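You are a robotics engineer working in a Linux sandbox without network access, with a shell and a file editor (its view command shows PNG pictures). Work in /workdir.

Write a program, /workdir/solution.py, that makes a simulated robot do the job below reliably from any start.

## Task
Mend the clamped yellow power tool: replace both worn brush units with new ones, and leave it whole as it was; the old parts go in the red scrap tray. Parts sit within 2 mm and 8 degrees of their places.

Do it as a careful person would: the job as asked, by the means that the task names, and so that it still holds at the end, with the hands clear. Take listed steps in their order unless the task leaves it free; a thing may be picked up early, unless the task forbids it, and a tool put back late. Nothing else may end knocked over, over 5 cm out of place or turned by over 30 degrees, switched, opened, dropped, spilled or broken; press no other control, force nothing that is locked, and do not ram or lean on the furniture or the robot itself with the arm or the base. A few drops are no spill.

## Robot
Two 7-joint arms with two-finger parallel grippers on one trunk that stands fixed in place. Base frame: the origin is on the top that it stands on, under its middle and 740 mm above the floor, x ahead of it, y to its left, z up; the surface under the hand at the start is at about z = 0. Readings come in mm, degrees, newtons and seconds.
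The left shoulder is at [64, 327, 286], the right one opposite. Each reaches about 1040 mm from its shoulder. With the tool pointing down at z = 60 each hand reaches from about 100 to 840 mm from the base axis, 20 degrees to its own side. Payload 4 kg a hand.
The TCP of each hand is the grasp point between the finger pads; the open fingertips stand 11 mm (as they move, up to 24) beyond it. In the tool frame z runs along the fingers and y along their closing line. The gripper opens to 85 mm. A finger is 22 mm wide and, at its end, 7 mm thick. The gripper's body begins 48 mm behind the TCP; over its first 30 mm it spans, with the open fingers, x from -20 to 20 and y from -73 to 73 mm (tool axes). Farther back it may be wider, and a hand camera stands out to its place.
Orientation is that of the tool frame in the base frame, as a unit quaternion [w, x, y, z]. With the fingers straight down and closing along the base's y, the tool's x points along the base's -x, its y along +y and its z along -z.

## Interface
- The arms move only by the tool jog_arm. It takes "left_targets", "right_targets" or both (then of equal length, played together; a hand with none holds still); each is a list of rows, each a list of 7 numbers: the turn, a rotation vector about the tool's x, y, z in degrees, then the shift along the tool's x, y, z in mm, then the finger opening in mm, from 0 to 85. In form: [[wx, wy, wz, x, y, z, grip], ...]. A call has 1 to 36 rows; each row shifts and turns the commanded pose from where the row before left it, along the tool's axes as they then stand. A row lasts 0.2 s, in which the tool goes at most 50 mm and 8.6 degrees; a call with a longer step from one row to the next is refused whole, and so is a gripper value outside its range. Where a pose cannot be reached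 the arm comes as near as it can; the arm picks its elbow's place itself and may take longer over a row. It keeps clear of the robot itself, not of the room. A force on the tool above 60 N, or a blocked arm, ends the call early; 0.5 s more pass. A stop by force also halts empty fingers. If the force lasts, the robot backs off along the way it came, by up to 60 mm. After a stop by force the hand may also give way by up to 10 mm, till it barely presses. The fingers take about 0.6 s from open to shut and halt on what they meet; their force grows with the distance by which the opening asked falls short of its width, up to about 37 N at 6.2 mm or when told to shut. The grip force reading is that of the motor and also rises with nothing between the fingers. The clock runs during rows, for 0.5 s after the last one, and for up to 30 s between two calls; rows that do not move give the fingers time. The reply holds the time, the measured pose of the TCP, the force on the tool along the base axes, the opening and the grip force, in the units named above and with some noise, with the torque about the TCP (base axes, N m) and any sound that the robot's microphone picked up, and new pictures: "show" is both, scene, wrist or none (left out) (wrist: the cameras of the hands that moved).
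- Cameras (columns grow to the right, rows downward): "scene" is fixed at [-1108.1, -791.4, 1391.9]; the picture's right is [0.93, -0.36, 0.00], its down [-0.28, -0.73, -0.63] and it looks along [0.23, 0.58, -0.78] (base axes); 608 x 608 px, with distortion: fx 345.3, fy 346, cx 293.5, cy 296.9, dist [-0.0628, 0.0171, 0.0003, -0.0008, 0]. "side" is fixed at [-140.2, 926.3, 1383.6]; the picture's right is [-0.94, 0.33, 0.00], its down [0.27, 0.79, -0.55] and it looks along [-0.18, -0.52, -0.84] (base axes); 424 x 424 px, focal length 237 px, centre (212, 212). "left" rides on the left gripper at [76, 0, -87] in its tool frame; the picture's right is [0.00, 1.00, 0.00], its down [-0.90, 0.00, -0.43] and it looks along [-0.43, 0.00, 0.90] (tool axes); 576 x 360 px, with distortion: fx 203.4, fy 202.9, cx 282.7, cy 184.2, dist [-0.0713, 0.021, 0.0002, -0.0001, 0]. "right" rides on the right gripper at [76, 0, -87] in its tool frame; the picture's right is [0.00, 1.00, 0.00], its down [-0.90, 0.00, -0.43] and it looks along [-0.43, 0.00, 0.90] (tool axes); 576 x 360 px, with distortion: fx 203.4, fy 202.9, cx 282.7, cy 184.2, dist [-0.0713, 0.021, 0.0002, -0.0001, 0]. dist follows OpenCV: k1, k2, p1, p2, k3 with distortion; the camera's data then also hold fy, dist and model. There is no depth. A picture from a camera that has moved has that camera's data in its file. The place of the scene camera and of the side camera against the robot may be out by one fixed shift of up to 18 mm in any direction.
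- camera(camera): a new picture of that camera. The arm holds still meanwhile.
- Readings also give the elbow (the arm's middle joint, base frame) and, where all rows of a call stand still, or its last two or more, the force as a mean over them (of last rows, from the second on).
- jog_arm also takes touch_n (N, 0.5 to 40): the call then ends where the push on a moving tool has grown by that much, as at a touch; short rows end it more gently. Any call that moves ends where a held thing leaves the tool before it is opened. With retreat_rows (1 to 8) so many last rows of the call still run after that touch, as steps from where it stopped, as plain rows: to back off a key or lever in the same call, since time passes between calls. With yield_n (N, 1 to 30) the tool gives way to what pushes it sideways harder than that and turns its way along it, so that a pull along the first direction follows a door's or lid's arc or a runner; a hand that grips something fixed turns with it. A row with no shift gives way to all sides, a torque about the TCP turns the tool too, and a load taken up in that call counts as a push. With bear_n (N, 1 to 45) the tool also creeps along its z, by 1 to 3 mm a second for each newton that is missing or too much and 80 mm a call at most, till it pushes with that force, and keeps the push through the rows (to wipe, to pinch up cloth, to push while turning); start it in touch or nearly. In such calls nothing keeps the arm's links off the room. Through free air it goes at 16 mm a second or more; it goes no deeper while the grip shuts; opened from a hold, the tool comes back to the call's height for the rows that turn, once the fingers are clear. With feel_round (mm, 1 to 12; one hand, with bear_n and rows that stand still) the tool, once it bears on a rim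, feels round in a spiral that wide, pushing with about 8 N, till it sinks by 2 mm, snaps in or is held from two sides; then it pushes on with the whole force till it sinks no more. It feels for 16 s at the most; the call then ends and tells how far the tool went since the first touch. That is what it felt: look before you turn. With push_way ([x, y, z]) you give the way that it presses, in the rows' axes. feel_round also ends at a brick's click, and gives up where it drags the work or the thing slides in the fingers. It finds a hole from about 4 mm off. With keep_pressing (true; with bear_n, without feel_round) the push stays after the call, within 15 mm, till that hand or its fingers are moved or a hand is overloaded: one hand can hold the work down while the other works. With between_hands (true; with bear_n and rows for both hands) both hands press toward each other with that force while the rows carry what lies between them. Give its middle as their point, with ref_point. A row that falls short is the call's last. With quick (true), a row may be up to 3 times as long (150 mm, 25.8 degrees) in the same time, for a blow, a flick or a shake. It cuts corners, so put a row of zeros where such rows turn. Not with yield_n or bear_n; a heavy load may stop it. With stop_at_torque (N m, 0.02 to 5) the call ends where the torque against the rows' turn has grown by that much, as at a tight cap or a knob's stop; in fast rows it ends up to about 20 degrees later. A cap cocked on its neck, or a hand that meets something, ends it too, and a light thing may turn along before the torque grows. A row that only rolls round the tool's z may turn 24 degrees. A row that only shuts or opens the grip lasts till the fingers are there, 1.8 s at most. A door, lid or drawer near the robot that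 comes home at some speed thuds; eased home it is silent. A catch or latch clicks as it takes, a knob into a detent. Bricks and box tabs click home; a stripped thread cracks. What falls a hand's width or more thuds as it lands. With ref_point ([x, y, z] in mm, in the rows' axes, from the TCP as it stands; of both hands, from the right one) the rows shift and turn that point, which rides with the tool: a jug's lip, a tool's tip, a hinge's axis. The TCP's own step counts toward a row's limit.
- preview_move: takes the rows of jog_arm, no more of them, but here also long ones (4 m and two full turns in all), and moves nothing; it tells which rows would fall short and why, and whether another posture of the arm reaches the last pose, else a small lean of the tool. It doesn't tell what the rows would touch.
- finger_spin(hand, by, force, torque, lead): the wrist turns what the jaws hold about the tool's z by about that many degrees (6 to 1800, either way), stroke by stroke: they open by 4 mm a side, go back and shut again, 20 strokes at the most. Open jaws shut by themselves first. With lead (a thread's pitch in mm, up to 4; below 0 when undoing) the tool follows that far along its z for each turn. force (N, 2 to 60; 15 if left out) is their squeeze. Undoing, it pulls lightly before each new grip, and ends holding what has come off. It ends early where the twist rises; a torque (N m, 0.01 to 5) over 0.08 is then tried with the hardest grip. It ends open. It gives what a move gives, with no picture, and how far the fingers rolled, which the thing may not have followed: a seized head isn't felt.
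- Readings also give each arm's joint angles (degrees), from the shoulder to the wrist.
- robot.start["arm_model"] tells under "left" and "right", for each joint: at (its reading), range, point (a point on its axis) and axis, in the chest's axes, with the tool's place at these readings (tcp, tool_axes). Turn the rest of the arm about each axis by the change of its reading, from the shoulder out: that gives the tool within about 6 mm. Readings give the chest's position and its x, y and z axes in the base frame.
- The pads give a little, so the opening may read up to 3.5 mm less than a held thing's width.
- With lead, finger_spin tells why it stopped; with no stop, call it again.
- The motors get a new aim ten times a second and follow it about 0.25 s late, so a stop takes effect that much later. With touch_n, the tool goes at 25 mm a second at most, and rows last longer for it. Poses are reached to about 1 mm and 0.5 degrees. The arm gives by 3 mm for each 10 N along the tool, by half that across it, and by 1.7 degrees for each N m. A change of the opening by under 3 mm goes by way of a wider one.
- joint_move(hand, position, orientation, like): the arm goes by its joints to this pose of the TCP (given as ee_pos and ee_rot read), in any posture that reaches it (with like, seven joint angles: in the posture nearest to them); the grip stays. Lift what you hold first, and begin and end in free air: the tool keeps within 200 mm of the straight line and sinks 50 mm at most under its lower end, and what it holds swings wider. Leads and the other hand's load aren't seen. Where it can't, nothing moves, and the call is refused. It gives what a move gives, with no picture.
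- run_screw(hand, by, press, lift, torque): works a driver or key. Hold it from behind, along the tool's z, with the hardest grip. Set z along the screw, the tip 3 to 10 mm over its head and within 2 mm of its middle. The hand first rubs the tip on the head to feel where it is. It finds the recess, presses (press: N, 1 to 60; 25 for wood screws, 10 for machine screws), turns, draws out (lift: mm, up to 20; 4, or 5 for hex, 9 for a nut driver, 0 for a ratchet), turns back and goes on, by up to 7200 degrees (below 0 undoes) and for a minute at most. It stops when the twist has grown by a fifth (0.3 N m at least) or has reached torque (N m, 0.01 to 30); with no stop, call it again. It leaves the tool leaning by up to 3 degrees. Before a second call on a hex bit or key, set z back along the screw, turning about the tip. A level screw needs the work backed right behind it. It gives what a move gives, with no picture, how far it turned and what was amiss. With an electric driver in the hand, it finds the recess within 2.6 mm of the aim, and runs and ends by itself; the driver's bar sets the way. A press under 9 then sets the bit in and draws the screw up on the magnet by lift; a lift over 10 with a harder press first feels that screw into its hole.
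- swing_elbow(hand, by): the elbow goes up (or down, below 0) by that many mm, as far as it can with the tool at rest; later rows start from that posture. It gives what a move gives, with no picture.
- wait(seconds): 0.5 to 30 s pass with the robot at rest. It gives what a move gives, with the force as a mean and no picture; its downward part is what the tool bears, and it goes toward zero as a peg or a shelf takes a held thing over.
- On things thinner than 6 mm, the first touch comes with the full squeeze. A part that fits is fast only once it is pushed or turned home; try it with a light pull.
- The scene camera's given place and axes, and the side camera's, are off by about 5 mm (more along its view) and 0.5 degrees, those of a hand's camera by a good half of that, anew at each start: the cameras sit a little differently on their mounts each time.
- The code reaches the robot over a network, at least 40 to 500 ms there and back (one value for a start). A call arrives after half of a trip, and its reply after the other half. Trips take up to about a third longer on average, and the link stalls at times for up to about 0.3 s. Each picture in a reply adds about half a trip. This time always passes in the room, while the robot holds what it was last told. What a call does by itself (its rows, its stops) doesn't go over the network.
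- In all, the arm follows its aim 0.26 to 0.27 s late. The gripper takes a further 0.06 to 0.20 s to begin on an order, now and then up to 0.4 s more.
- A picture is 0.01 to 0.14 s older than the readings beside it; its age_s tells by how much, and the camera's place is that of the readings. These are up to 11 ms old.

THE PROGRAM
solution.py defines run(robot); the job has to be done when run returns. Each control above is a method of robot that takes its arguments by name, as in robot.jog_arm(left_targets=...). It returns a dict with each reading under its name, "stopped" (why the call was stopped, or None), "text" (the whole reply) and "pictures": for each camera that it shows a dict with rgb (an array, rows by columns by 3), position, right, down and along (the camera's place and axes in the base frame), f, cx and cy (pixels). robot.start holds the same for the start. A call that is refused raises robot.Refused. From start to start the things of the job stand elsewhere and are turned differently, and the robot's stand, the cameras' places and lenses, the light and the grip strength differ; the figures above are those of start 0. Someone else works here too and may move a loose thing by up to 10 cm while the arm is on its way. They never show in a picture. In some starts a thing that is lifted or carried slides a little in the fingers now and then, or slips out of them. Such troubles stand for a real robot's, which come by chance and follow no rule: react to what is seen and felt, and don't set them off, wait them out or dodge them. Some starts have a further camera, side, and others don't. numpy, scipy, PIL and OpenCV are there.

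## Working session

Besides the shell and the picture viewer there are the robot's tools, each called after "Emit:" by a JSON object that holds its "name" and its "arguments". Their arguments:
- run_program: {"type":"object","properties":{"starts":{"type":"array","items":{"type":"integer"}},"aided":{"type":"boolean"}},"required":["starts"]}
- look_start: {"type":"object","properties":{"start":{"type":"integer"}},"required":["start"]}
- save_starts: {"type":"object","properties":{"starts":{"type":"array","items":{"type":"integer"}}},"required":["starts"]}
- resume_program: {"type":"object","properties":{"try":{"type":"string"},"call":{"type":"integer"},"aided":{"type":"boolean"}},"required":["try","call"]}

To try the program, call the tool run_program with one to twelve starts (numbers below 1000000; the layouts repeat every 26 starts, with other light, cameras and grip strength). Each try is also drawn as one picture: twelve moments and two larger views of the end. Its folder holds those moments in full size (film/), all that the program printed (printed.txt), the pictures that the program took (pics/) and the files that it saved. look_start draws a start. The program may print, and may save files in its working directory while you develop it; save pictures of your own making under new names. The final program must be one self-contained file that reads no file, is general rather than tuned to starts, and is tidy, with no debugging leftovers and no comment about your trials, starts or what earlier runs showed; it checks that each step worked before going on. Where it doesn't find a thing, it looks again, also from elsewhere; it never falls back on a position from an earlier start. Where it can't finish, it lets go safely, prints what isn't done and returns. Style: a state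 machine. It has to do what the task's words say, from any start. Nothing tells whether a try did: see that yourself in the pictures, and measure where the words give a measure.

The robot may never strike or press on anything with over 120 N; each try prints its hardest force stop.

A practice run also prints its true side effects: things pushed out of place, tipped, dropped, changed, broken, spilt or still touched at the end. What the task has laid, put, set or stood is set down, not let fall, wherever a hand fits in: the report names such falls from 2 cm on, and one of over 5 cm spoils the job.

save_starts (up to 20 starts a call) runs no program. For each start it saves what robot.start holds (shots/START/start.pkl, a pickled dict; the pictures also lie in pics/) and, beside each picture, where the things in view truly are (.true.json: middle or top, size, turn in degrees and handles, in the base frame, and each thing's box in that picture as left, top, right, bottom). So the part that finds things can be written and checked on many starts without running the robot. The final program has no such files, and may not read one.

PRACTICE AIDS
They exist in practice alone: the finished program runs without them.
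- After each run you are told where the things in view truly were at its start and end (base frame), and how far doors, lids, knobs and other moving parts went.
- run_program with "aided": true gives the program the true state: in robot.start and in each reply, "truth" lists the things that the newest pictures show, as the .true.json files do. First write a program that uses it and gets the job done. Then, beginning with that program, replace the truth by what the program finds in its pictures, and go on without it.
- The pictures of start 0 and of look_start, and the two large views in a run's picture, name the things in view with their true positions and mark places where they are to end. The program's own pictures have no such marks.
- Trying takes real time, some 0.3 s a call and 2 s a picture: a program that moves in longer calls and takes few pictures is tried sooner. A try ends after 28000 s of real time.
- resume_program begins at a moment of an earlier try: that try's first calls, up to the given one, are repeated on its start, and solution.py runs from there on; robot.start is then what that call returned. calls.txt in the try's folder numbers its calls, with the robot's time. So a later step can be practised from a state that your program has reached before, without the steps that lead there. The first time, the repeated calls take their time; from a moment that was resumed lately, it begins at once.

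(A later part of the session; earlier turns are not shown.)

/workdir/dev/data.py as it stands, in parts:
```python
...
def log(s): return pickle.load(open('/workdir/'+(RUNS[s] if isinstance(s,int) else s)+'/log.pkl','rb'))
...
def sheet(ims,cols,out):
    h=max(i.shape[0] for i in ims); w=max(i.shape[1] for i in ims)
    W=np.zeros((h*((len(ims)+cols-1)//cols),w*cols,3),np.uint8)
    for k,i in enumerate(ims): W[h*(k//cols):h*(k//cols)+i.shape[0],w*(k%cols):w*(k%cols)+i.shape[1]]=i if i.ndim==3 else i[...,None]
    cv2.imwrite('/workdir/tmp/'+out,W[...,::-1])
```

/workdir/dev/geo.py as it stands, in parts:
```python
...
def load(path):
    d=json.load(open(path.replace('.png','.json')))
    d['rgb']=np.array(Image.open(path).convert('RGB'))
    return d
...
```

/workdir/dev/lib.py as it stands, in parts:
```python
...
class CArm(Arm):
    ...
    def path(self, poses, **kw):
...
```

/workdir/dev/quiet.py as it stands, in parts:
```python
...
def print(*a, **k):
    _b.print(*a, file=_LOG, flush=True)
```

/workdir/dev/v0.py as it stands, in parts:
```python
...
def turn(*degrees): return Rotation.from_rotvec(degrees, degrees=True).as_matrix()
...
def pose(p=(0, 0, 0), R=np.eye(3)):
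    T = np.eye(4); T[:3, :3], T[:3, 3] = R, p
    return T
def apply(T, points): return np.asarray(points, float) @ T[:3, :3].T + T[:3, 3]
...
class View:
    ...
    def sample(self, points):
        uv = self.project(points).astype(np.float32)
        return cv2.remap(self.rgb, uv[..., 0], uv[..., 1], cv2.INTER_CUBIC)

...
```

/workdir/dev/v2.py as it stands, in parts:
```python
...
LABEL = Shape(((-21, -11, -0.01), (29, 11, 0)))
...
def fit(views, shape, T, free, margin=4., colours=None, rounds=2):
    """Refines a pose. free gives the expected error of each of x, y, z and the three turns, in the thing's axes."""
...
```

```bash
cd /workdir; ls; ls dev; wc -l dev/*.py; cat dev/v0.py
```

```text
dev
pics
runs
shots
solution.py
start0
tmp
an1.py
ba.py
c1.py
c2.py
c3.py
c4.py
c5.py
data.py
e1.py
e10.py
e11.py
e12.py
e2.py
e3.py
e4.py
e5.py
e6.py
e7.py
e8.py
e9.py
geo.py
kin.py
lib.py
mont.py
mot.py
o1.py
p1.py
quiet.py
v0.py
v1.py
v2.py
   15 dev/an1.py
   49 dev/ba.py
   12 dev/c1.py
    9 dev/c2.py
   22 dev/c3.py
   24 dev/c4.py
   16 dev/c5.py
   16 dev/data.py
   20 dev/e1.py
   20 dev/e10.py
   21 dev/e11.py
   24 dev/e12.py
   23 dev/e2.py
   22 dev/e3.py
   18 dev/e4.py
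   25 dev/e5.py
   35 dev/e6.py
   17 dev/e7.py
   15 dev/e8.py
   13 dev/e9.py
   42 dev/geo.py
   24 dev/kin.py
  113 dev/lib.py
   21 dev/mont.py
   92 dev/mot.py
   13 dev/o1.py
   88 dev/p1.py
    4 dev/quiet.py
   72 dev/v0.py
   72 dev/v1.py
   89 dev/v2.py
 1046 total
import itertools
import cv2
import numpy as np
from scipy.optimize import least_squares
from scipy.spatial.transform import Rotation
from scipy.special import ndtr

def vec(*values): return np.array(values, float)
def unit(v): return v / np.linalg.norm(v, axis=-1, keepdims=True)
def turn(*degrees): return Rotation.from_rotvec(degrees, degrees=True).as_matrix()
def rotvec(R): return Rotation.from_matrix(R).as_rotvec(degrees=True)
def pose(p=(0, 0, 0), R=np.eye(3)):
    T = np.eye(4); T[:3, :3], T[:3, 3] = R, p
    return T
def apply(T, points): return np.asarray(points, float) @ T[:3, :3].T + T[:3, 3]
inv = np.linalg.inv

class View:
    def __init__(self, picture, mount=np.zeros(6)):
        self.rgb = picture['rgb']
        u, _, v = np.linalg.svd(np.array([picture[k] for k in ('right', 'down', 'along')], float).T)
        self.given = pose(picture['position'], u @ v)
        self.K = np.array([[picture['f'], 0, picture['cx'] - 0.5], [0, picture.get('fy', picture['f']), picture['cy'] - 0.5], [0, 0, 1]])
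        self.dist = np.array(picture.get('dist', np.zeros(5)), float)
        self.remount(mount)
    def remount(self, mount):
        self.T = self.given @ pose(mount[:3], turn(*mount[3:]))
        self.eye = self.T[:3, 3]
    def project(self, points):
        q = (np.asarray(points, float) - self.eye) @ self.T[:3, :3]
        depth = np.maximum(q[..., 2], 1e-3)
        x, y = np.clip(q[..., 0] / depth, -3, 3), np.clip(q[..., 1] / depth, -3, 3)
        k1, k2, p1, p2, k3 = self.dist
        r = x * x + y * y
        s = 1 + r * (k1 + r * (k2 + r * k3))
        x, y = x * s + 2 * p1 * x * y + p2 * (r + 2 * x * x), y * s + 2 * p2 * x * y + p1 * (r + 2 * y * y)
        return np.stack([self.K[0, 0] * x + self.K[0, 2], self.K[1, 1] * y + self.K[1, 2]], -1)
    def bearings(self, pixels):
        flat = cv2.undistortPointsIter(np.asarray(pixels, float).reshape(-1, 1, 2), self.K, self.dist, None, None, (cv2.TERM_CRITERIA_COUNT, 20, 0)).reshape(-1, 2)
        return unit(np.c_[flat, np.ones(len(flat))])
    def on_level(self, pixels, z):
        rays = self.bearings(pixels) @ self.T[:3, :3].T
        return self.eye + rays * ((z - self.eye[2]) / np.minimum(rays[:, 2], -1e-3))[:, None]
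    def sample(self, points):
        uv = self.project(points).astype(np.float32)
        return cv2.remap(self.rgb, uv[..., 0], uv[..., 1], cv2.INTER_CUBIC)

def calibrate(views):
    sift = cv2.SIFT_create(contrastThreshold=0.015, enable_precise_upscale=True)
    found = []
    for view in views:
        grey = cv2.cvtColor(view.rgb, cv2.COLOR_RGB2GRAY)
        mask = np.zeros_like(grey); mask[4:int(0.6 * len(grey)), 4:-4] = 255
        keys, descriptors = sift.detectAndCompute(grey, mask)
        if len(keys) > 1: found.append((view, view.bearings([k.pt for k in keys]), descriptors))
    pairs = []
    for (a, rays_a, of_a), (b, rays_b, of_b) in itertools.combinations(found, 2):
        good = [m for m, rival in cv2.BFMatcher().knnMatch(of_a, of_b, k=2) if m.distance < 0.7 * rival.distance]
        if len(good) >= 5 and np.linalg.norm(a.eye - b.eye) > 25:
            pairs.append((a, b, rays_a[[m.queryIdx for m in good]], rays_b[[m.trainIdx for m in good]]))
    def misses(mount):
        for view in views: view.remount(mount)
        out = []
        for a, b, rays_a, rays_b in pairs:
            rays_a, rays_b = rays_a @ a.T[:3, :3].T, rays_b @ b.T[:3, :3].T
            across_a, across_b = np.cross(b.eye - a.eye, rays_a), np.cross(b.eye - a.eye, rays_b)
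            out.append(a.K[0, 0] * (across_a * rays_b).sum(1) / np.sqrt((across_a ** 2 + across_b ** 2).sum(1)))
        return np.concatenate(out)
    mount = np.zeros(6)
    for scale in (3., 0.7, 0.2):
        mount = least_squares(misses, mount, loss='cauchy', f_scale=scale).x
    return mount, int((np.abs(misses(mount)) < 0.5).sum())
```

```bash
cd /workdir; cat dev/v1.py dev/v2.py dev/c5.py dev/data.py
```

```text
import functools
from v0 import *

class Shape:
    """A thing made of boxes, each given by its low and high corner in the thing's own frame."""
    def __init__(self, *boxes):
        self.boxes = [(vec(*low), vec(*high)) for low, high in boxes]
        self.corners = np.array([c for box in self.boxes for c in itertools.product(*zip(*box))])

    def faces(self, eye):
        """The faces that an eye at this place sees, box by box from the back to the front."""
        def order(a, b):
            (low_a, high_a), (low_b, high_b) = self.boxes[a], self.boxes[b]
            gaps = np.r_[low_b - high_a, low_a - high_b]
            k = int(np.argmax(gaps))
            return np.sign(high_a[k] - eye[k] if k < 3 else eye[k - 3] - high_b[k - 3])
        layers = []
        for index in sorted(range(len(self.boxes)), key=functools.cmp_to_key(order)):
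            low, high = self.boxes[index]
            quads = []
            for axis in range(3):
                u, v = (axis + 1) % 3, (axis + 2) % 3
                if not low[axis] <= eye[axis] <= high[axis] and min((high - low)[[u, v]]) > 0.1:
                    quad = np.tile(np.clip(eye, low, high), (4, 1))
                    quad[:, u], quad[:, v] = (low[u], high[u], high[u], low[u]), (low[v], low[v], high[v], high[v])
                    quads.append(quad if eye[axis] < low[axis] else quad[::-1])
            if quads: layers.append((index, np.array(quads)))
        return layers

    def paint(self, view, T, pixels, blur, layers=None):
        """How much of each pixel each face fills; also the box that each face belongs to."""
        layers = layers or self.faces(apply(inv(T), view.eye))
        quads = view.project(apply(T, np.concatenate([quads for _, quads in layers])))
        along = unit(np.roll(quads, -1, 1) - quads + 1e-9)
        inward = np.stack([-along[..., 1], along[..., 0]], -1)
        inside = ndtr((inward @ pixels.T - (inward * quads).sum(-1)[..., None]) / blur)
        fill = np.clip(inside[:, :2] + inside[:, 2:] - 1, 0, 1).prod(1)
        first = 0
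        for _, quads in layers:
            fill[:first] *= np.clip(1 - fill[first:first + len(quads)].sum(0), 0, 1)
            first += len(quads)
        return fill.T, np.array([index for index, quads in layers for _ in quads])

class Patch:
    """The pixels of one view round a thing, explained as flat-coloured faces before a smooth background."""
    def __init__(self, view, shape, T, margin=4., colours=None):
        self.view, self.shape = view, shape
        self.layers = shape.faces(apply(inv(T), view.eye))
        corners = view.project(apply(T, shape.corners))
        size = np.array(view.rgb.shape[1::-1])
        low = np.clip(corners.min(0) - margin - 2, 0, size).astype(int)
        high = np.clip(corners.max(0) + margin + 3, 0, size).astype(int)
        grid = np.mgrid[low[0]:high[0], low[1]:high[1]].reshape(2, -1).T
        filled = shape.paint(view, T, grid, abs(margin), self.layers)[0].sum(1)
        self.pixels = grid[filled > (0.16 if margin > 0 else 0.84)]
        rgb = view.rgb[self.pixels[:, 1], self.pixels[:, 0]].astype(float)
        self.rgb = rgb
        if colours is None:
            around = view.rgb[grid[:, 1], grid[:, 0]][filled < 0.3]
            shade = unit(np.median(around, 0) + 1.) if margin > 0 else np.zeros(3)
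            colours = np.eye(3) - 0.6 * np.outer(shade, shade)
        self.values = rgb @ colours
        self.ramp = np.c_[np.ones(len(rgb)), (self.pixels - self.pixels.mean(0)) / 20]

    def explain(self, T, blur, shape=None):
        layers = self.layers if shape is None else shape.faces(apply(inv(T), self.view.eye))
        fill, owner = (shape or self.shape).paint(self.view, T, self.pixels, blur, layers)
        boxes = fill @ np.eye(len(self.shape.boxes))[owner]
        A = np.c_[boxes, (1 - fill.sum(1))[:, None] * self.ramp, fill]
        ridge = np.r_[np.full(A.shape[1] - len(owner), 1e-3), np.full(len(owner), 2.)]
        colours = np.linalg.solve(A.T @ A + np.diag(ridge), A.T @ self.values)
        return (A @ colours - self.values).ravel(), boxes
from v1 import *

def tones(rgb):
    """Brightness, yellowness and redness on a log scale, so that the light only adds a constant."""
    return (np.log(np.asarray(rgb, np.float32) + 12) @ vec((0.2, 0.5, 1), (0.2, 0.5, -1), (0.2, -1, 0))).astype(np.float32)

class Kind(Shape):
    def __init__(self, *parts):
        super().__init__(*[part[:2] for part in parts])
        self.rgb = np.array([part[2] for part in parts], float)
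        self.middle = (self.corners.min(0) + self.corners.max(0)) / 2
    def resting(self, R, x, y, floor):
        """The pose in which it lies on the floor, turned by R, with its middle over (x, y)."""
        mid = R @ self.middle
        return pose((x - mid[0], y - mid[1], floor - (self.corners @ R[2]).min()), R)

BENCH = vec(150, 125, 88)
BRASS, GREY, BLACK, SOOT = (165, 128, 42), (112, 108, 100), (38, 38, 38), (58, 54, 50)
NEW = Kind(((-6, -7.8, -24.5), (6, 7.8, -8), GREY), ((-2.3, -7.8, -8), (6, 7.8, 0), BRASS),
           ((6, -3, -8), (6.01, 3, -1.2), BLACK), ((6, -3.9, -18.2), (8.7, 3.9, -10.9), BLACK))
WORN = Kind(((-6, -7.8, -24.5), (6, 7.8, -8), SOOT), ((-2.3, -7.8, -8), (6, 7.8, 0), SOOT))
YELLOW = (205, 145, 30)
COVER = Kind(((-44.5, -27, -24.5), (44.5, 27, -0.03), YELLOW), ((-21, -11, -0.03), (29, 11, -0.02), (65, 82, 80)),
             ((-18, -9, -0.02), (14, 9, -0.01), (165, 168, 155)), ((17, -4, -0.02), (24, 4, -0.01), (235, 230, 210)))
LABEL = Shape(((-21, -11, -0.01), (29, 11, 0)))
UPRIGHT = [np.eye(3)]
TUMBLED = [turn(90, 0, 0), turn(-90, 0, 0), turn(0, 90, 0), turn(0, -90, 0), turn(180, 0, 0)]

def match(view, kind, stances, spot, reach, yaws=range(0, 360, 15)):
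    """The resting poses within reach of a spot on a floor that look most like the picture, the best first."""
    ring = spot + reach * vec((1, 0, 0), (0, 1, 0), (-1, 0, 0), (0, -1, 0))
    play = np.abs(view.project(ring) - view.project(spot)).max(0)
    span = np.ptp(view.project(spot + kind.corners), axis=0).max()
    step = max(1, int(span / 26))
    height, width = np.array(view.rgb.shape[:2]) // step
    scene = tones(cv2.resize(view.rgb[:height * step, :width * step], (width, height), interpolation=cv2.INTER_AREA))
    hits = []
    for stance, yaw in itertools.product(stances, yaws):
        T = kind.resting(turn(0, 0, yaw) @ stance, *spot)
        corners = view.project(apply(T, kind.corners)) / step
        border = max(2.5, 0.12 * span / step)
        low, high = np.floor(corners.min(0) - border).astype(int), np.ceil(corners.max(0) + border).astype(int)
        start = np.maximum(low - play / step, 0).astype(int)
        stop = np.minimum(high + play / step, (width, height)).astype(int)
        if (stop - start < high - low).any(): continue
        grid = np.mgrid[low[1]:high[1], low[0]:high[0]][::-1].reshape(2, -1).T
        fill, owner = kind.paint(view, T, grid * step + (step - 1) / 2, 0.4 + 0.5 * step)
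        picture = fill @ kind.rgb[owner] + (1 - fill.sum(1))[:, None] * BENCH
        likeness = cv2.matchTemplate(scene[start[1]:stop[1], start[0]:stop[0]], tones(picture).reshape(*(high - low)[::-1], 3), cv2.TM_CCOEFF_NORMED)
        middle = apply(T, kind.middle)
        for _ in range(2):
            _, score, _, at = cv2.minMaxLoc(likeness)
            moved = view.on_level(view.project(middle) + (start + at - low) * step, middle[2])[0]
            hits.append((score, pose(T[:3, 3] + moved - middle, T[:3, :3])))
            cv2.circle(likeness, at, int(0.7 * span / step), -1, -1)
    return sorted(hits, key=lambda hit: -hit[0])

def distinct(hits, kind, apart):
    kept = []
    for score, T in sorted(hits, key=lambda hit: -hit[0]):
        if all(np.linalg.norm(apply(T, kind.middle) - apply(other, kind.middle)) > apart for _, other in kept):
            kept.append((score, T))
    return kept

def scan(view, kind, stances, floor):
    hits = []
    for pixel in itertools.product(range(40, 560, 62), range(30, 200, 55)):
        spot = view.on_level(pixel, floor)[0]
        far = np.linalg.norm(spot - view.eye)
        if far < 1.7 * (view.eye[2] - floor):
            hits += match(view, kind, stances, spot, 0.19 * far, range(0, 360, 20))
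    return distinct([hit for hit in hits if hit[0] > 0.4], kind, 20)

def fit(views, shape, T, free, margin=4., colours=None, rounds=2):
    """Refines a pose. free gives the expected error of each of x, y, z and the three turns, in the thing's axes."""
    free = np.array(free, float)
    used = np.flatnonzero(free)
    def placed(x):
        change = np.zeros(6); change[used] = x[:-1]
        return T @ pose(change[:3], turn(*change[3:]))
    x = np.r_[np.zeros(len(used)), 1.]
    for _ in range(rounds):
        patches = [patch for patch in (Patch(view, shape, placed(x), margin, colours) for view in views) if len(patch.pixels) > 30]
        def misfit(x):
            return np.concatenate([patch.explain(placed(x), x[-1])[0] for patch in patches] + [12 * x[:-1] / free[used]])
        x = least_squares(misfit, x, bounds=(np.r_[np.full(len(used), -np.inf), 0.45], np.r_[np.full(len(used), np.inf), 2.]), loss='soft_l1', f_scale=8., ftol=1e-4, max_nfev=20).x
    left = sum((patch.explain(placed(x), x[-1])[0] ** 2).sum() for patch in patches)
    total = sum(((patch.values - patch.ramp @ np.linalg.lstsq(patch.ramp, patch.values, rcond=None)[0]) ** 2).sum() for patch in patches)
    return placed(x), 1 - left / total
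import sys,time; sys.path.insert(0,'/workdir/dev')
from data import log,tagged,sheet,pickle
from v2 import *
M=pickle.load(open('/workdir/tmp/cal.pkl','rb'))
def yaw(T): return np.degrees(np.arctan2(T[1,0],T[0,0]))
def upose(t):
    R=turn(0,0,t['yaw']-90); return pose(vec(*t['centre'][:2],t['foot_top_z'][1])-R[:,0]*1.5,R)
if __name__=='__main__':
  for s in range(25):
    L=log(s); m=M[s][0]; t0=time.time()
    v=View(L[0]['pic']); hits=scan(v,COVER,UPRIGHT,56.)
    t1=time.time()
    vs=[View(e['pic'],m) for e in L[1:7]]
    T=match(vs[0],COVER,UPRIGHT,np.r_[hits[0][1][:2,3],56],25,np.arange(-20,21,5)+yaw(hits[0][1]))[0]
    T1,q=fit(vs,LABEL,T[1],(5,5,5,0,0,5),5,vec((1,),(0,),(-1,)))
    print(s,[(round(sc,2),np.round(T[:2,3]).tolist(),round(yaw(T))) for sc,T in hits[:3]],'%.1fs'%(t1-t0),round(T[0],2),np.round(T1[:3,3],2),'%.2f q%.3f'%(yaw(T1),q),'%.1fs'%(time.time()-t1),flush=True)
import pickle,glob,numpy as np,cv2,sys
sys.path.insert(0,'/workdir/dev')
from geo import *
RUNS={0:'runs/015_start0'}
RUNS.update({s:f'runs/016_start{s}' for s in range(1,13)}); RUNS.update({s:f'runs/017_start{s}' for s in range(13,25)})
def log(s): return pickle.load(open('/workdir/'+(RUNS[s] if isinstance(s,int) else s)+'/log.pkl','rb'))
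def tagged(L,tag): return [e for e in L if e['tag']==tag]
def crop(pic,P,half,scale):
    u,v=project(pic,np.array(P,float))
    M=np.array([[scale,0,(half-u)*scale],[0,scale,(half-v)*scale]])
    return cv2.warpAffine(pic['rgb'],M,(2*half*scale,2*half*scale),flags=cv2.INTER_CUBIC)
def sheet(ims,cols,out):
    h=max(i.shape[0] for i in ims); w=max(i.shape[1] for i in ims)
    W=np.zeros((h*((len(ims)+cols-1)//cols),w*cols,3),np.uint8)
    for k,i in enumerate(ims): W[h*(k//cols):h*(k//cols)+i.shape[0],w*(k%cols):w*(k%cols)+i.shape[1]]=i if i.ndim==3 else i[...,None]
    cv2.imwrite('/workdir/tmp/'+out,W[...,::-1])
```

```bash
cd /workdir; cat dev/mot.py dev/p1.py dev/quiet.py
```

```text
import numpy as np, cv2, pickle
from scipy.spatial.transform import Rotation as Rot

def rx(a): return Rot.from_euler('x', a, degrees=True).as_matrix()
def ry(a): return Rot.from_euler('y', a, degrees=True).as_matrix()
def rz(a): return Rot.from_euler('z', a, degrees=True).as_matrix()
def rotvec(R): return Rot.from_matrix(R).as_rotvec(degrees=True)
def rotmat(v): return Rot.from_rotvec(v, degrees=True).as_matrix()
def quat_R(q): return Rot.from_quat([q[1], q[2], q[3], q[0]]).as_matrix()
def R_quat(R):
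    x, y, z, w = Rot.from_matrix(R).as_quat()
    return [float(w), float(x), float(y), float(z)]
def V(*a): return np.array(a, float)
DOWN = np.diag([-1., 1., -1.])
def tool(yaw): return rz(yaw) @ DOWN
CAM_P = np.array([76., 0, -87.])
CAM_R = np.array([[0, 1, 0], [-0.903, 0, -0.43], [-0.43, 0, 0.903]]).T
def cam_pose(eye, target, right):
    a = np.array(target, float) - eye; a /= np.linalg.norm(a)
    r = np.array(right, float); r -= a * (r @ a); r /= np.linalg.norm(r)
    C = np.stack([r, np.cross(a, r), a], 1)
    u, _, v = np.linalg.svd(C @ CAM_R.T); R = u @ v
    return np.array(eye, float) - R @ CAM_P, R

class Hand:
    def __init__(self, robot, name):
        self.robot, self.name = robot, name
        self.read(robot.start)
        self.aim_p, self.aim_R = self.p.copy(), self.R.copy()
        self.grip = float(np.clip(self.opening, 0, 85))
        if self.squeeze > 10: self.grip = max(0., self.opening - 11)
        self.log = []
    def read(self, rep):
        n = self.name
        self.rep = rep
        self.p = np.array(rep[n + '_ee_pos'], float); self.R = quat_R(rep[n + '_ee_rot'])
        self.force = np.array(rep[n + '_force'], float); self.torque = np.array(rep[n + '_wrist_torque'], float)
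        self.opening = rep[n + '_opening']; self.squeeze = rep[n + '_grasp_force']
        self.joints = rep[n + '_joint angles']; self.stopped = rep.get('stopped')
        self.heard = ' '.join(l for l in rep.get('text', '').split('\n') if l.startswith('heard'))
    def send(self, poses, **kw):
        for i in range(0, len(poses), 36):
            rows = []; p0 = self.aim_p
            for p, R in poses[i:i + 36]:
                rows.append([*map(float, rotvec(self.aim_R.T @ R)), *map(float, self.aim_R.T @ (p - self.aim_p)), float(self.grip)])
                self.aim_p, self.aim_R = np.array(p, float), R
            self.read(self.robot.jog_arm(**{self.name + '_targets': rows}, **kw))
            print('t%.1f' % self.rep['time'], 'aim', np.round(self.aim_p, 1), 'err', np.round(self.p - self.aim_p, 1), np.round(rotvec(self.R @ self.aim_R.T), 1), 'f', self.force, 'open', self.opening, self.squeeze, self.stopped or '', self.heard)
            if self.stopped:
                if "row's line" in self.rep['text']:
                    d = self.aim_p - p0; d /= np.linalg.norm(d) + 1e-9
                    self.aim_p = p0 + d * ((self.p - p0) @ d)
                else:
                    self.aim_p, self.aim_R = self.p.copy(), self.R.copy()
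                return False
        return True
    def move(self, *way, step=35., **kw):
        P, Rs = [self.aim_p], [self.aim_R]
        for w in way:
            p, R = w if isinstance(w, tuple) else (w, Rs[-1])
            P.append(np.array(p, float)); Rs.append(R)
        poses = []
        for i in range(1, len(P)):
            turn = rotvec(Rs[i - 1].T @ Rs[i])
            length = max(np.linalg.norm(P[i] - P[i - 1]), np.linalg.norm(turn) * step / 8., 1e-6)
            last = i == len(P) - 1
            steps = []; size = min(step, 1.5 if last else 14.)
            while sum(steps) < length:
                steps.append(size); size = min(step, size * 1.8)
            s = np.cumsum(steps[::-1]) / sum(steps)
            poses += [(P[i - 1] + (P[i] - P[i - 1]) * u, Rs[i - 1] @ rotmat(turn * u)) for u in s]
        return self.send(poses, **kw)
    def settle(self, p, R=None, tol=0.35, tries=4):
        R = self.aim_R if R is None else R
        for _ in range(tries):
            e = p - self.p; r = rotvec(R @ self.R.T)
            if np.linalg.norm(e) < tol and np.linalg.norm(r) < 0.4: break
            self.send([(self.aim_p + 0.8 * e, rotmat(0.7 * r) @ self.aim_R)])
    def hold(self, n=2, **kw):
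        return self.send([(self.aim_p, self.aim_R)] * n, **kw)
    def fingers(self, opening):
        self.grip = opening
        return self.hold(2)
    def look(self, tag=''):
        rep = self.robot.camera(camera=self.name)
        pic = rep['pictures'][self.name]
        self.truth = rep.get('truth', [])
        self.log.append(dict(tag=tag, pic=pic, p=self.p, R=self.R, opening=self.opening, squeeze=self.squeeze, truth=self.truth))
        for t in self.truth:
            if any(k in t['name'] for k in ('brush', 'cover')):
                print('     T', tag, t['name'], t.get('centre'), t.get('size'), 'yaw', t.get('yaw'), 'tilt', t.get('tilt'), t.get('foot_top_z'), 'rel', np.round(self.R.T @ (np.array(t.get('centre', [0, 0, 0])) - self.p), 1))
        return pic

class Lost(Exception): pass
def things(h, name): return [t for t in h.truth if name in t['name']]
def check(h):
    if h.squeeze < 8:
        print('LOST'); h.look('lost')
        h.fingers(85)
        h.move(V(h.aim_p[0], h.aim_p[1], 250)); h.move((V(200, 0, 300), tool(0))); h.look('lost2')
        raise Lost
def job(h):
    h.move((V(230, -20, 300), tool(0))); h.look('survey')
    h.move((V(190, 10, 170), tool(0))); h.look('cal')
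    h.move(cam_pose(V(190, -90, 240), V(151, 10, 40), V(0, 1, 0.6))); h.look('cal')
    h.move(cam_pose(V(230, 30, 240), V(170, 10, 40), V(0, 1, 0))); h.look('cal')
    h.move((V(151, -30, 170), tool(-90))); h.look('cal')
    h.move((V(111, 10, 170), tool(-180))); h.look('cal')
    C = V(150.7, 5, 78)
    h.move((C + V(0, 0, 45), tool(-90))); h.look('cover_near')
    h.move(C, step=8); h.settle(C, tool(-90)); h.look('cover_at')
    h.fingers(45); h.hold(2); h.look('cover_gripped')
    home = h.p.copy()
    h.move(C + V(0, 0, 12), step=3); h.move(C + V(0, 0, 50)); check(h); h.look('cover_held')
    spot = V(330, -330, 0)
    h.move(V(200, -120, 110), spot + V(0, 0, 70), spot + V(0, 0, 34)); check(h); h.look('cover_held')
    h.move(spot + V(0, 0, 15), step=3, touch_n=3); put = h.p.copy()
    h.fingers(85); h.move(put + V(0, 0, 45)); h.look('cover_put')
    h.move(V(250, -200, 170), (V(151, -30, 150), tool(-90))); h.look('open')
    h.move((V(190, 16, 150), tool(0))); h.look('open')
    for k, x in enumerate((172.5, 129.)):
        h.grip = 30
        g = V(x, 16.5, 86.5)
        h.move((g + V(0, 0, 25), tool(0))); h.look('worn_near')
        h.move(g, step=4, touch_n=4); h.fingers(5); h.hold(2)
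        h.move(g + V(0, 0, 14), step=3); h.move(g + V(0, 0, 35)); check(h); h.look('worn_held')
        R = rx(-22) @ DOWN; s = V(48 - 34 * k, -205, 60)
        h.move(V(140, -100, 125), (s + V(0, 10, 30), R), s); check(h); h.look('worn_held')
        h.move(s - V(0, 0, 30), step=3, touch_n=3); h.fingers(30)
        h.move(h.aim_p - R[:, 2] * 50); h.look('scrap')
        h.move((V(140, -100, 140), tool(0)))
    h.move((V(190, 16, 150), tool(0))); h.look('empty')
    for k, (x, yaw) in enumerate(((169.2, 0), (132.3, -180))):
        h.grip = 32
        h.move((V(130, 90, 170), tool(0)), V(70, 165, 150)); h.look('spares')
        new = [t for t in things(h, 'new brush') if t['centre'][2] < 30]
        t = min(new, key=lambda t: t['centre'][1])
        c = np.array(t['centre'], float)
        h.move(V(c[0] + 30, c[1], 90)); h.look('new_far')
        new = [t for t in things(h, 'new brush') if t['centre'][2] < 30]
        t = min(new, key=lambda t: np.linalg.norm(t['centre'] - c)); c = np.array(t['centre'], float)
        R = tool(t['yaw'] + 90); g = V(c[0], c[1], t['foot_top_z'][1] + 16) - R[:, 0] * 4.
        h.move((g + V(0, 0, 20), R)); h.look('new_near')
        h.move(g, step=4, touch_n=4); h.settle(g, R); h.fingers(5); h.hold(2); h.look('new_gripped')
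        h.move(g + V(0, 0, 40)); check(h); h.look('new_held')
        R = tool(yaw); p = V(x, 16.5, 101.5) - R[:, 0] * 2.5
        h.move(V(40, 150, 125), (V(110, 70, 130), tool(0)))
        check(h)
        if yaw: h.move((V(130, 30, 135), tool(yaw / 2)))
        h.move((p + V(0, 0, 15), R)); check(h); h.look('new_held')
        h.move(p, step=4); h.settle(p, R); h.look('new_over')
        h.move(p - V(0, 0, 18), step=2, touch_n=6)
        if h.p[2] > 90:
            print('RIM'); h.move(h.aim_p + V(0, 0, 1.5))
            h.hold(4, bear_n=10, feel_round=4); h.aim_p = h.p.copy()
        h.move(h.aim_p - V(0, 0, 5), step=1, touch_n=12)
        h.look('new_in')
        h.fingers(28); h.move((h.aim_p + V(0, 0, 30), R)); h.look('new_done')
        if yaw: h.move((V(140, 0, 160), tool(-90)))
    h.grip = 85
    h.move((V(151, -30, 150), tool(-90))); h.look('both_in')
    h.move(V(250, -200, 170), put + V(0, 0, 150)); h.look('cover_far')
    t = things(h, 'tail cover')[0]
    R = tool(t['yaw']); g = V(t['centre'][0], t['centre'][1], 22)
    h.move((g + V(0, 0, 45), R)); h.look('cover_near2')
    if np.linalg.norm((g - put)[:2]) < 2: g[:2] = put[:2]
    h.move(g, step=8); h.settle(g, R); h.fingers(45); h.hold(2); h.look('cover_gripped2')
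    h.move(g + V(0, 0, 50)); check(h)
    h.move(V(200, -120, 110), (home + V(0, -4, 35), tool(-90))); check(h); h.look('cover_held2')
    h.move(home + V(0, -1, 26), step=5);h.settle(home + V(0, -1, 26), tool(-90))
    h.move(home + V(0, 0, 8), step=3, touch_n=5); h.hold(3); h.look('cover_over')
    h.move(home + V(0, 0, -8), step=1.5, touch_n=15); h.hold(3); h.look('cover_on')
    h.fingers(85); h.move(home + V(0, 0, 45)); h.look('cover_done')
    h.move((V(230, -20, 250), tool(0))); h.look('end')

def run(robot):
    h = Hand(robot, 'right')
    try: job(h)
    except Lost: pass
    finally: pickle.dump(h.log, open('log.pkl', 'wb'))
import builtins as _b
_LOG = open('log.txt', 'w')
def print(*a, **k):
    _b.print(*a, file=_LOG, flush=True)
```

```bash
cd /workdir; cat > dev/c6.py <<'E'
import sys; sys.path.insert(0,'/workdir/dev')
from data import *
L=log(1)
ims=[e['pic']['rgb'] for e in L[:9]]
sheet(ims,3,'m1.png')
for e in L[:1]:
    for t in e['truth']: print(t)
E
python dev/c6.py
```

```text
{'name': 'new brush unit', 'centre': [25.0, 166.0, 17.0], 'size': [16.0, 15.0, 25.0], 'yaw': -78.0, 'tilt': 0, 'foot_top_z': [4.0, 29.0]}
{'name': 'tail cover', 'centre': [151.0, 5.0, 68.0], 'size': [89.0, 58.0, 24.0], 'yaw': -90.0, 'tilt': 0, 'foot_top_z': [56.0, 80.0]}
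{'name': 'scrap tray', 'top': [31.0, -210.0, 4.0], 'size': [104.0, 79.0], 'yaw': -93.0}
{'name': 'grinder leaflet', 'centre': [439.0, 181.0, 133.0], 'size': [420.0, 193.0, 265.0], 'yaw': -102.0, 'tilt': 0, 'foot_top_z': [0.0, 265.0]}
{'name': 'black mains lead', 'centre': [377.0, -194.0, 8.0], 'corners': [[555.0, -188.0, 4.0], [151.0, -71.0, 44.0], [159.0, -108.0, 29.0], [533.0, -251.0, 4.0]], 'top_z': 44.0}
{'name': 'loose mains plug', 'centre': [427.0, -160.0, 12.0], 'size': [36.0, 24.0, 61.0], 'yaw': -90.0, 'tilt': 90, 'foot_top_z': [0.0, 24.0]}
{'name': 'red scrap tray', 'centre': [31.0, -210.0, 11.0], 'size': [110.0, 85.0, 22.0], 'yaw': -93.0, 'tilt': 0, 'foot_top_z': [0.0, 22.0]}
{'name': 'spares tray', 'centre': [22.0, 187.0, 4.0], 'size': [100.0, 70.0, 8.0], 'yaw': -74.0, 'tilt': 0, 'foot_top_z': [0.0, 8.0]}
{'name': 'stator', 'centre': [208.0, 645.0, 33.0], 'size': [118.0, 106.0, 66.0], 'yaw': -90.0, 'tilt': 0, 'foot_top_z': [0.0, 66.0]}
```

View /workdir/tmp/m1.png

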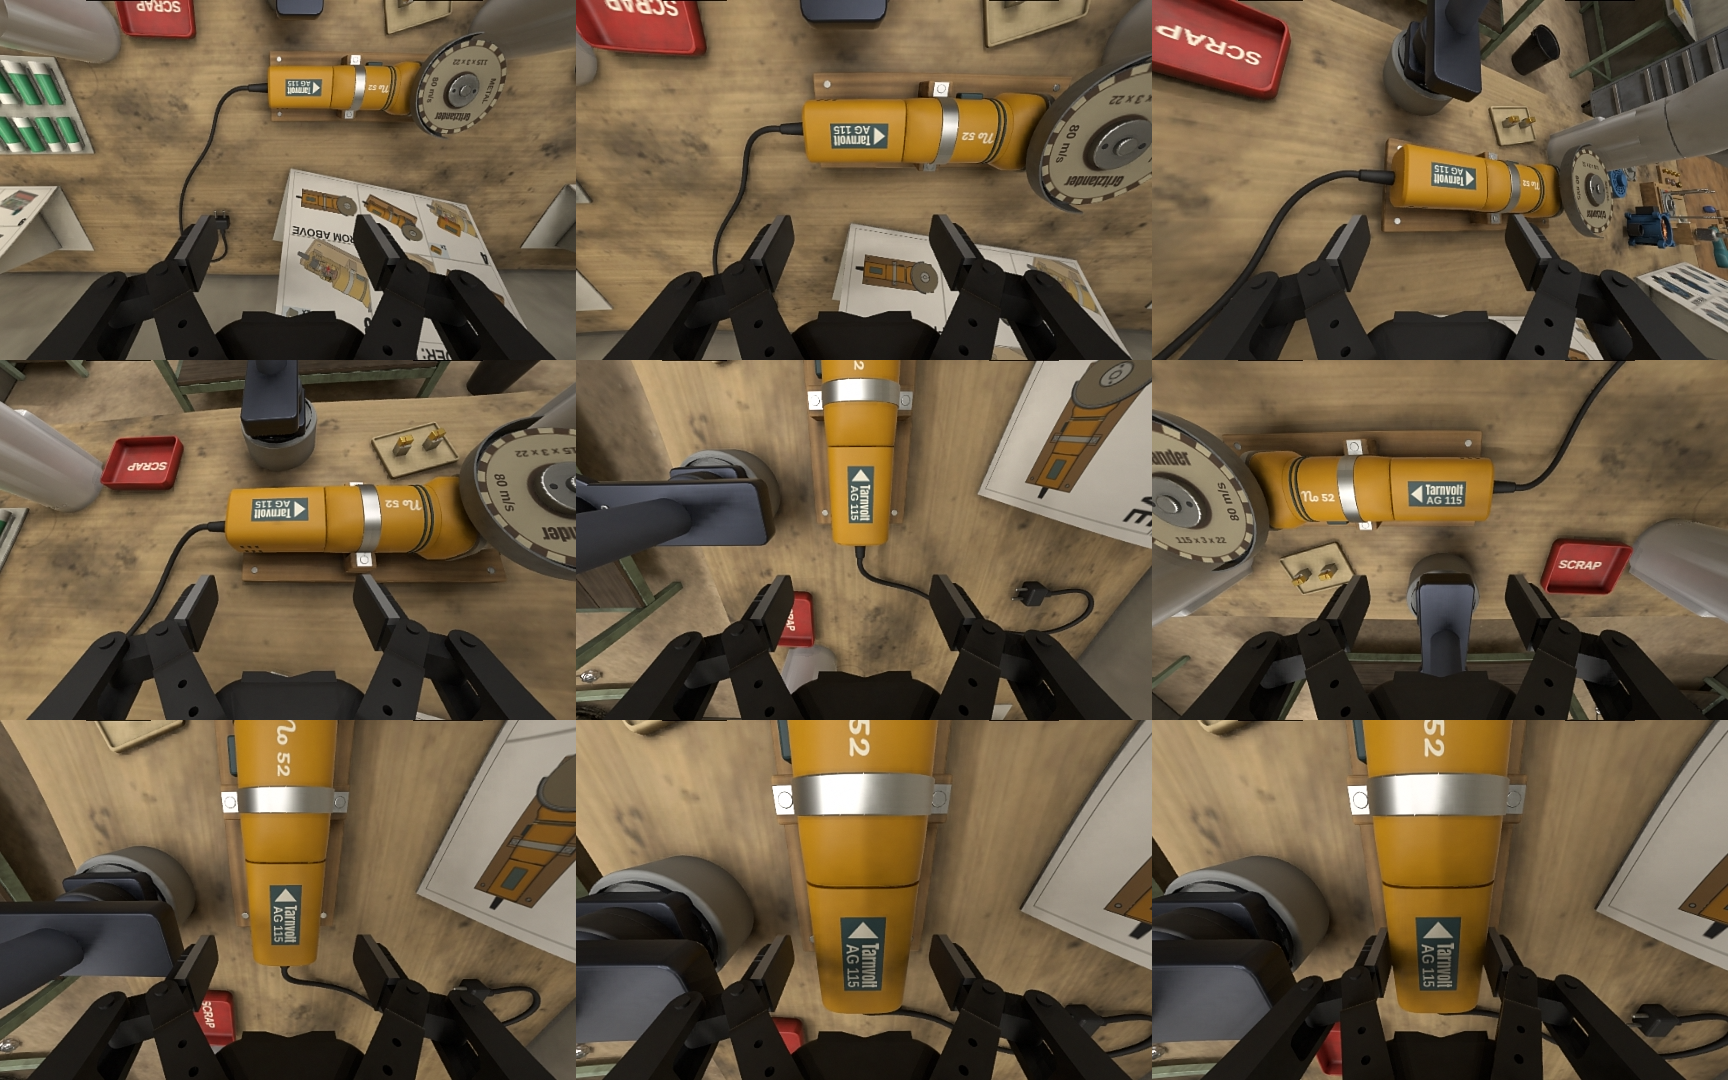

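```bash
cd /workdir; cat > dev/c6.py <<'E'
import sys,time; sys.path.insert(0,'/workdir/dev')
from data import log,tagged,sheet,pickle
from v2 import *
M=pickle.load(open('/workdir/tmp/cal.pkl','rb'))
def yaw(T): return np.degrees(np.arctan2(T[1,0],T[0,0]))
for s in (0,1,2,3,6):
    L=log(s); m=M[s][0]
    vs=[View(e['pic'],m) for e in L[1:7]]
    for T in (pose((150.7,5,80),turn(0,0,90)),pose((152.7,3,81),turn(0,0,93))):
        t1=time.time()
        T1,q=fit(vs,LABEL,T,(5,5,5,0,0,5),5,vec((1,),(0,),(-1,)))
        print(s,np.round(T1[:3,3],2),'%.2f q%.3f'%(yaw(T1),q),'%.1fs'%(time.time()-t1),flush=True)
    ims=[]
    g=np.mgrid[-40:40:0.2,-20:20:0.2].transpose(1,2,0)
    P=apply(pose((150.7,9,80),turn(0,0,90)),np.concatenate([g,0*g[...,:1]],-1))
    for v in vs: ims.append(v.sample(P))
    if s==1: sheet(ims,6,'m1.png')
E
python dev/c6.py
```

```text
0 [149.9    5.43  82.41] 90.00 q0.980 0.2s
0 [149.9    5.43  82.41] 90.00 q0.980 0.2s
1 [151.07   4.26  82.54] 89.90 q0.971 0.1s
1 [151.07   4.26  82.54] 89.90 q0.971 0.1s
2 [150.97   6.73  82.58] 89.95 q0.982 0.1s
2 [150.97   6.73  82.58] 89.95 q0.982 0.1s
3 [151.74   4.89  82.66] 89.97 q0.974 0.1s
3 [151.74   4.89  82.66] 89.97 q0.974 0.1s
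6 [150.61   4.56  82.63] 90.06 q0.976 0.1s
6 [150.61   4.56  82.63] 90.06 q0.976 0.2s
```

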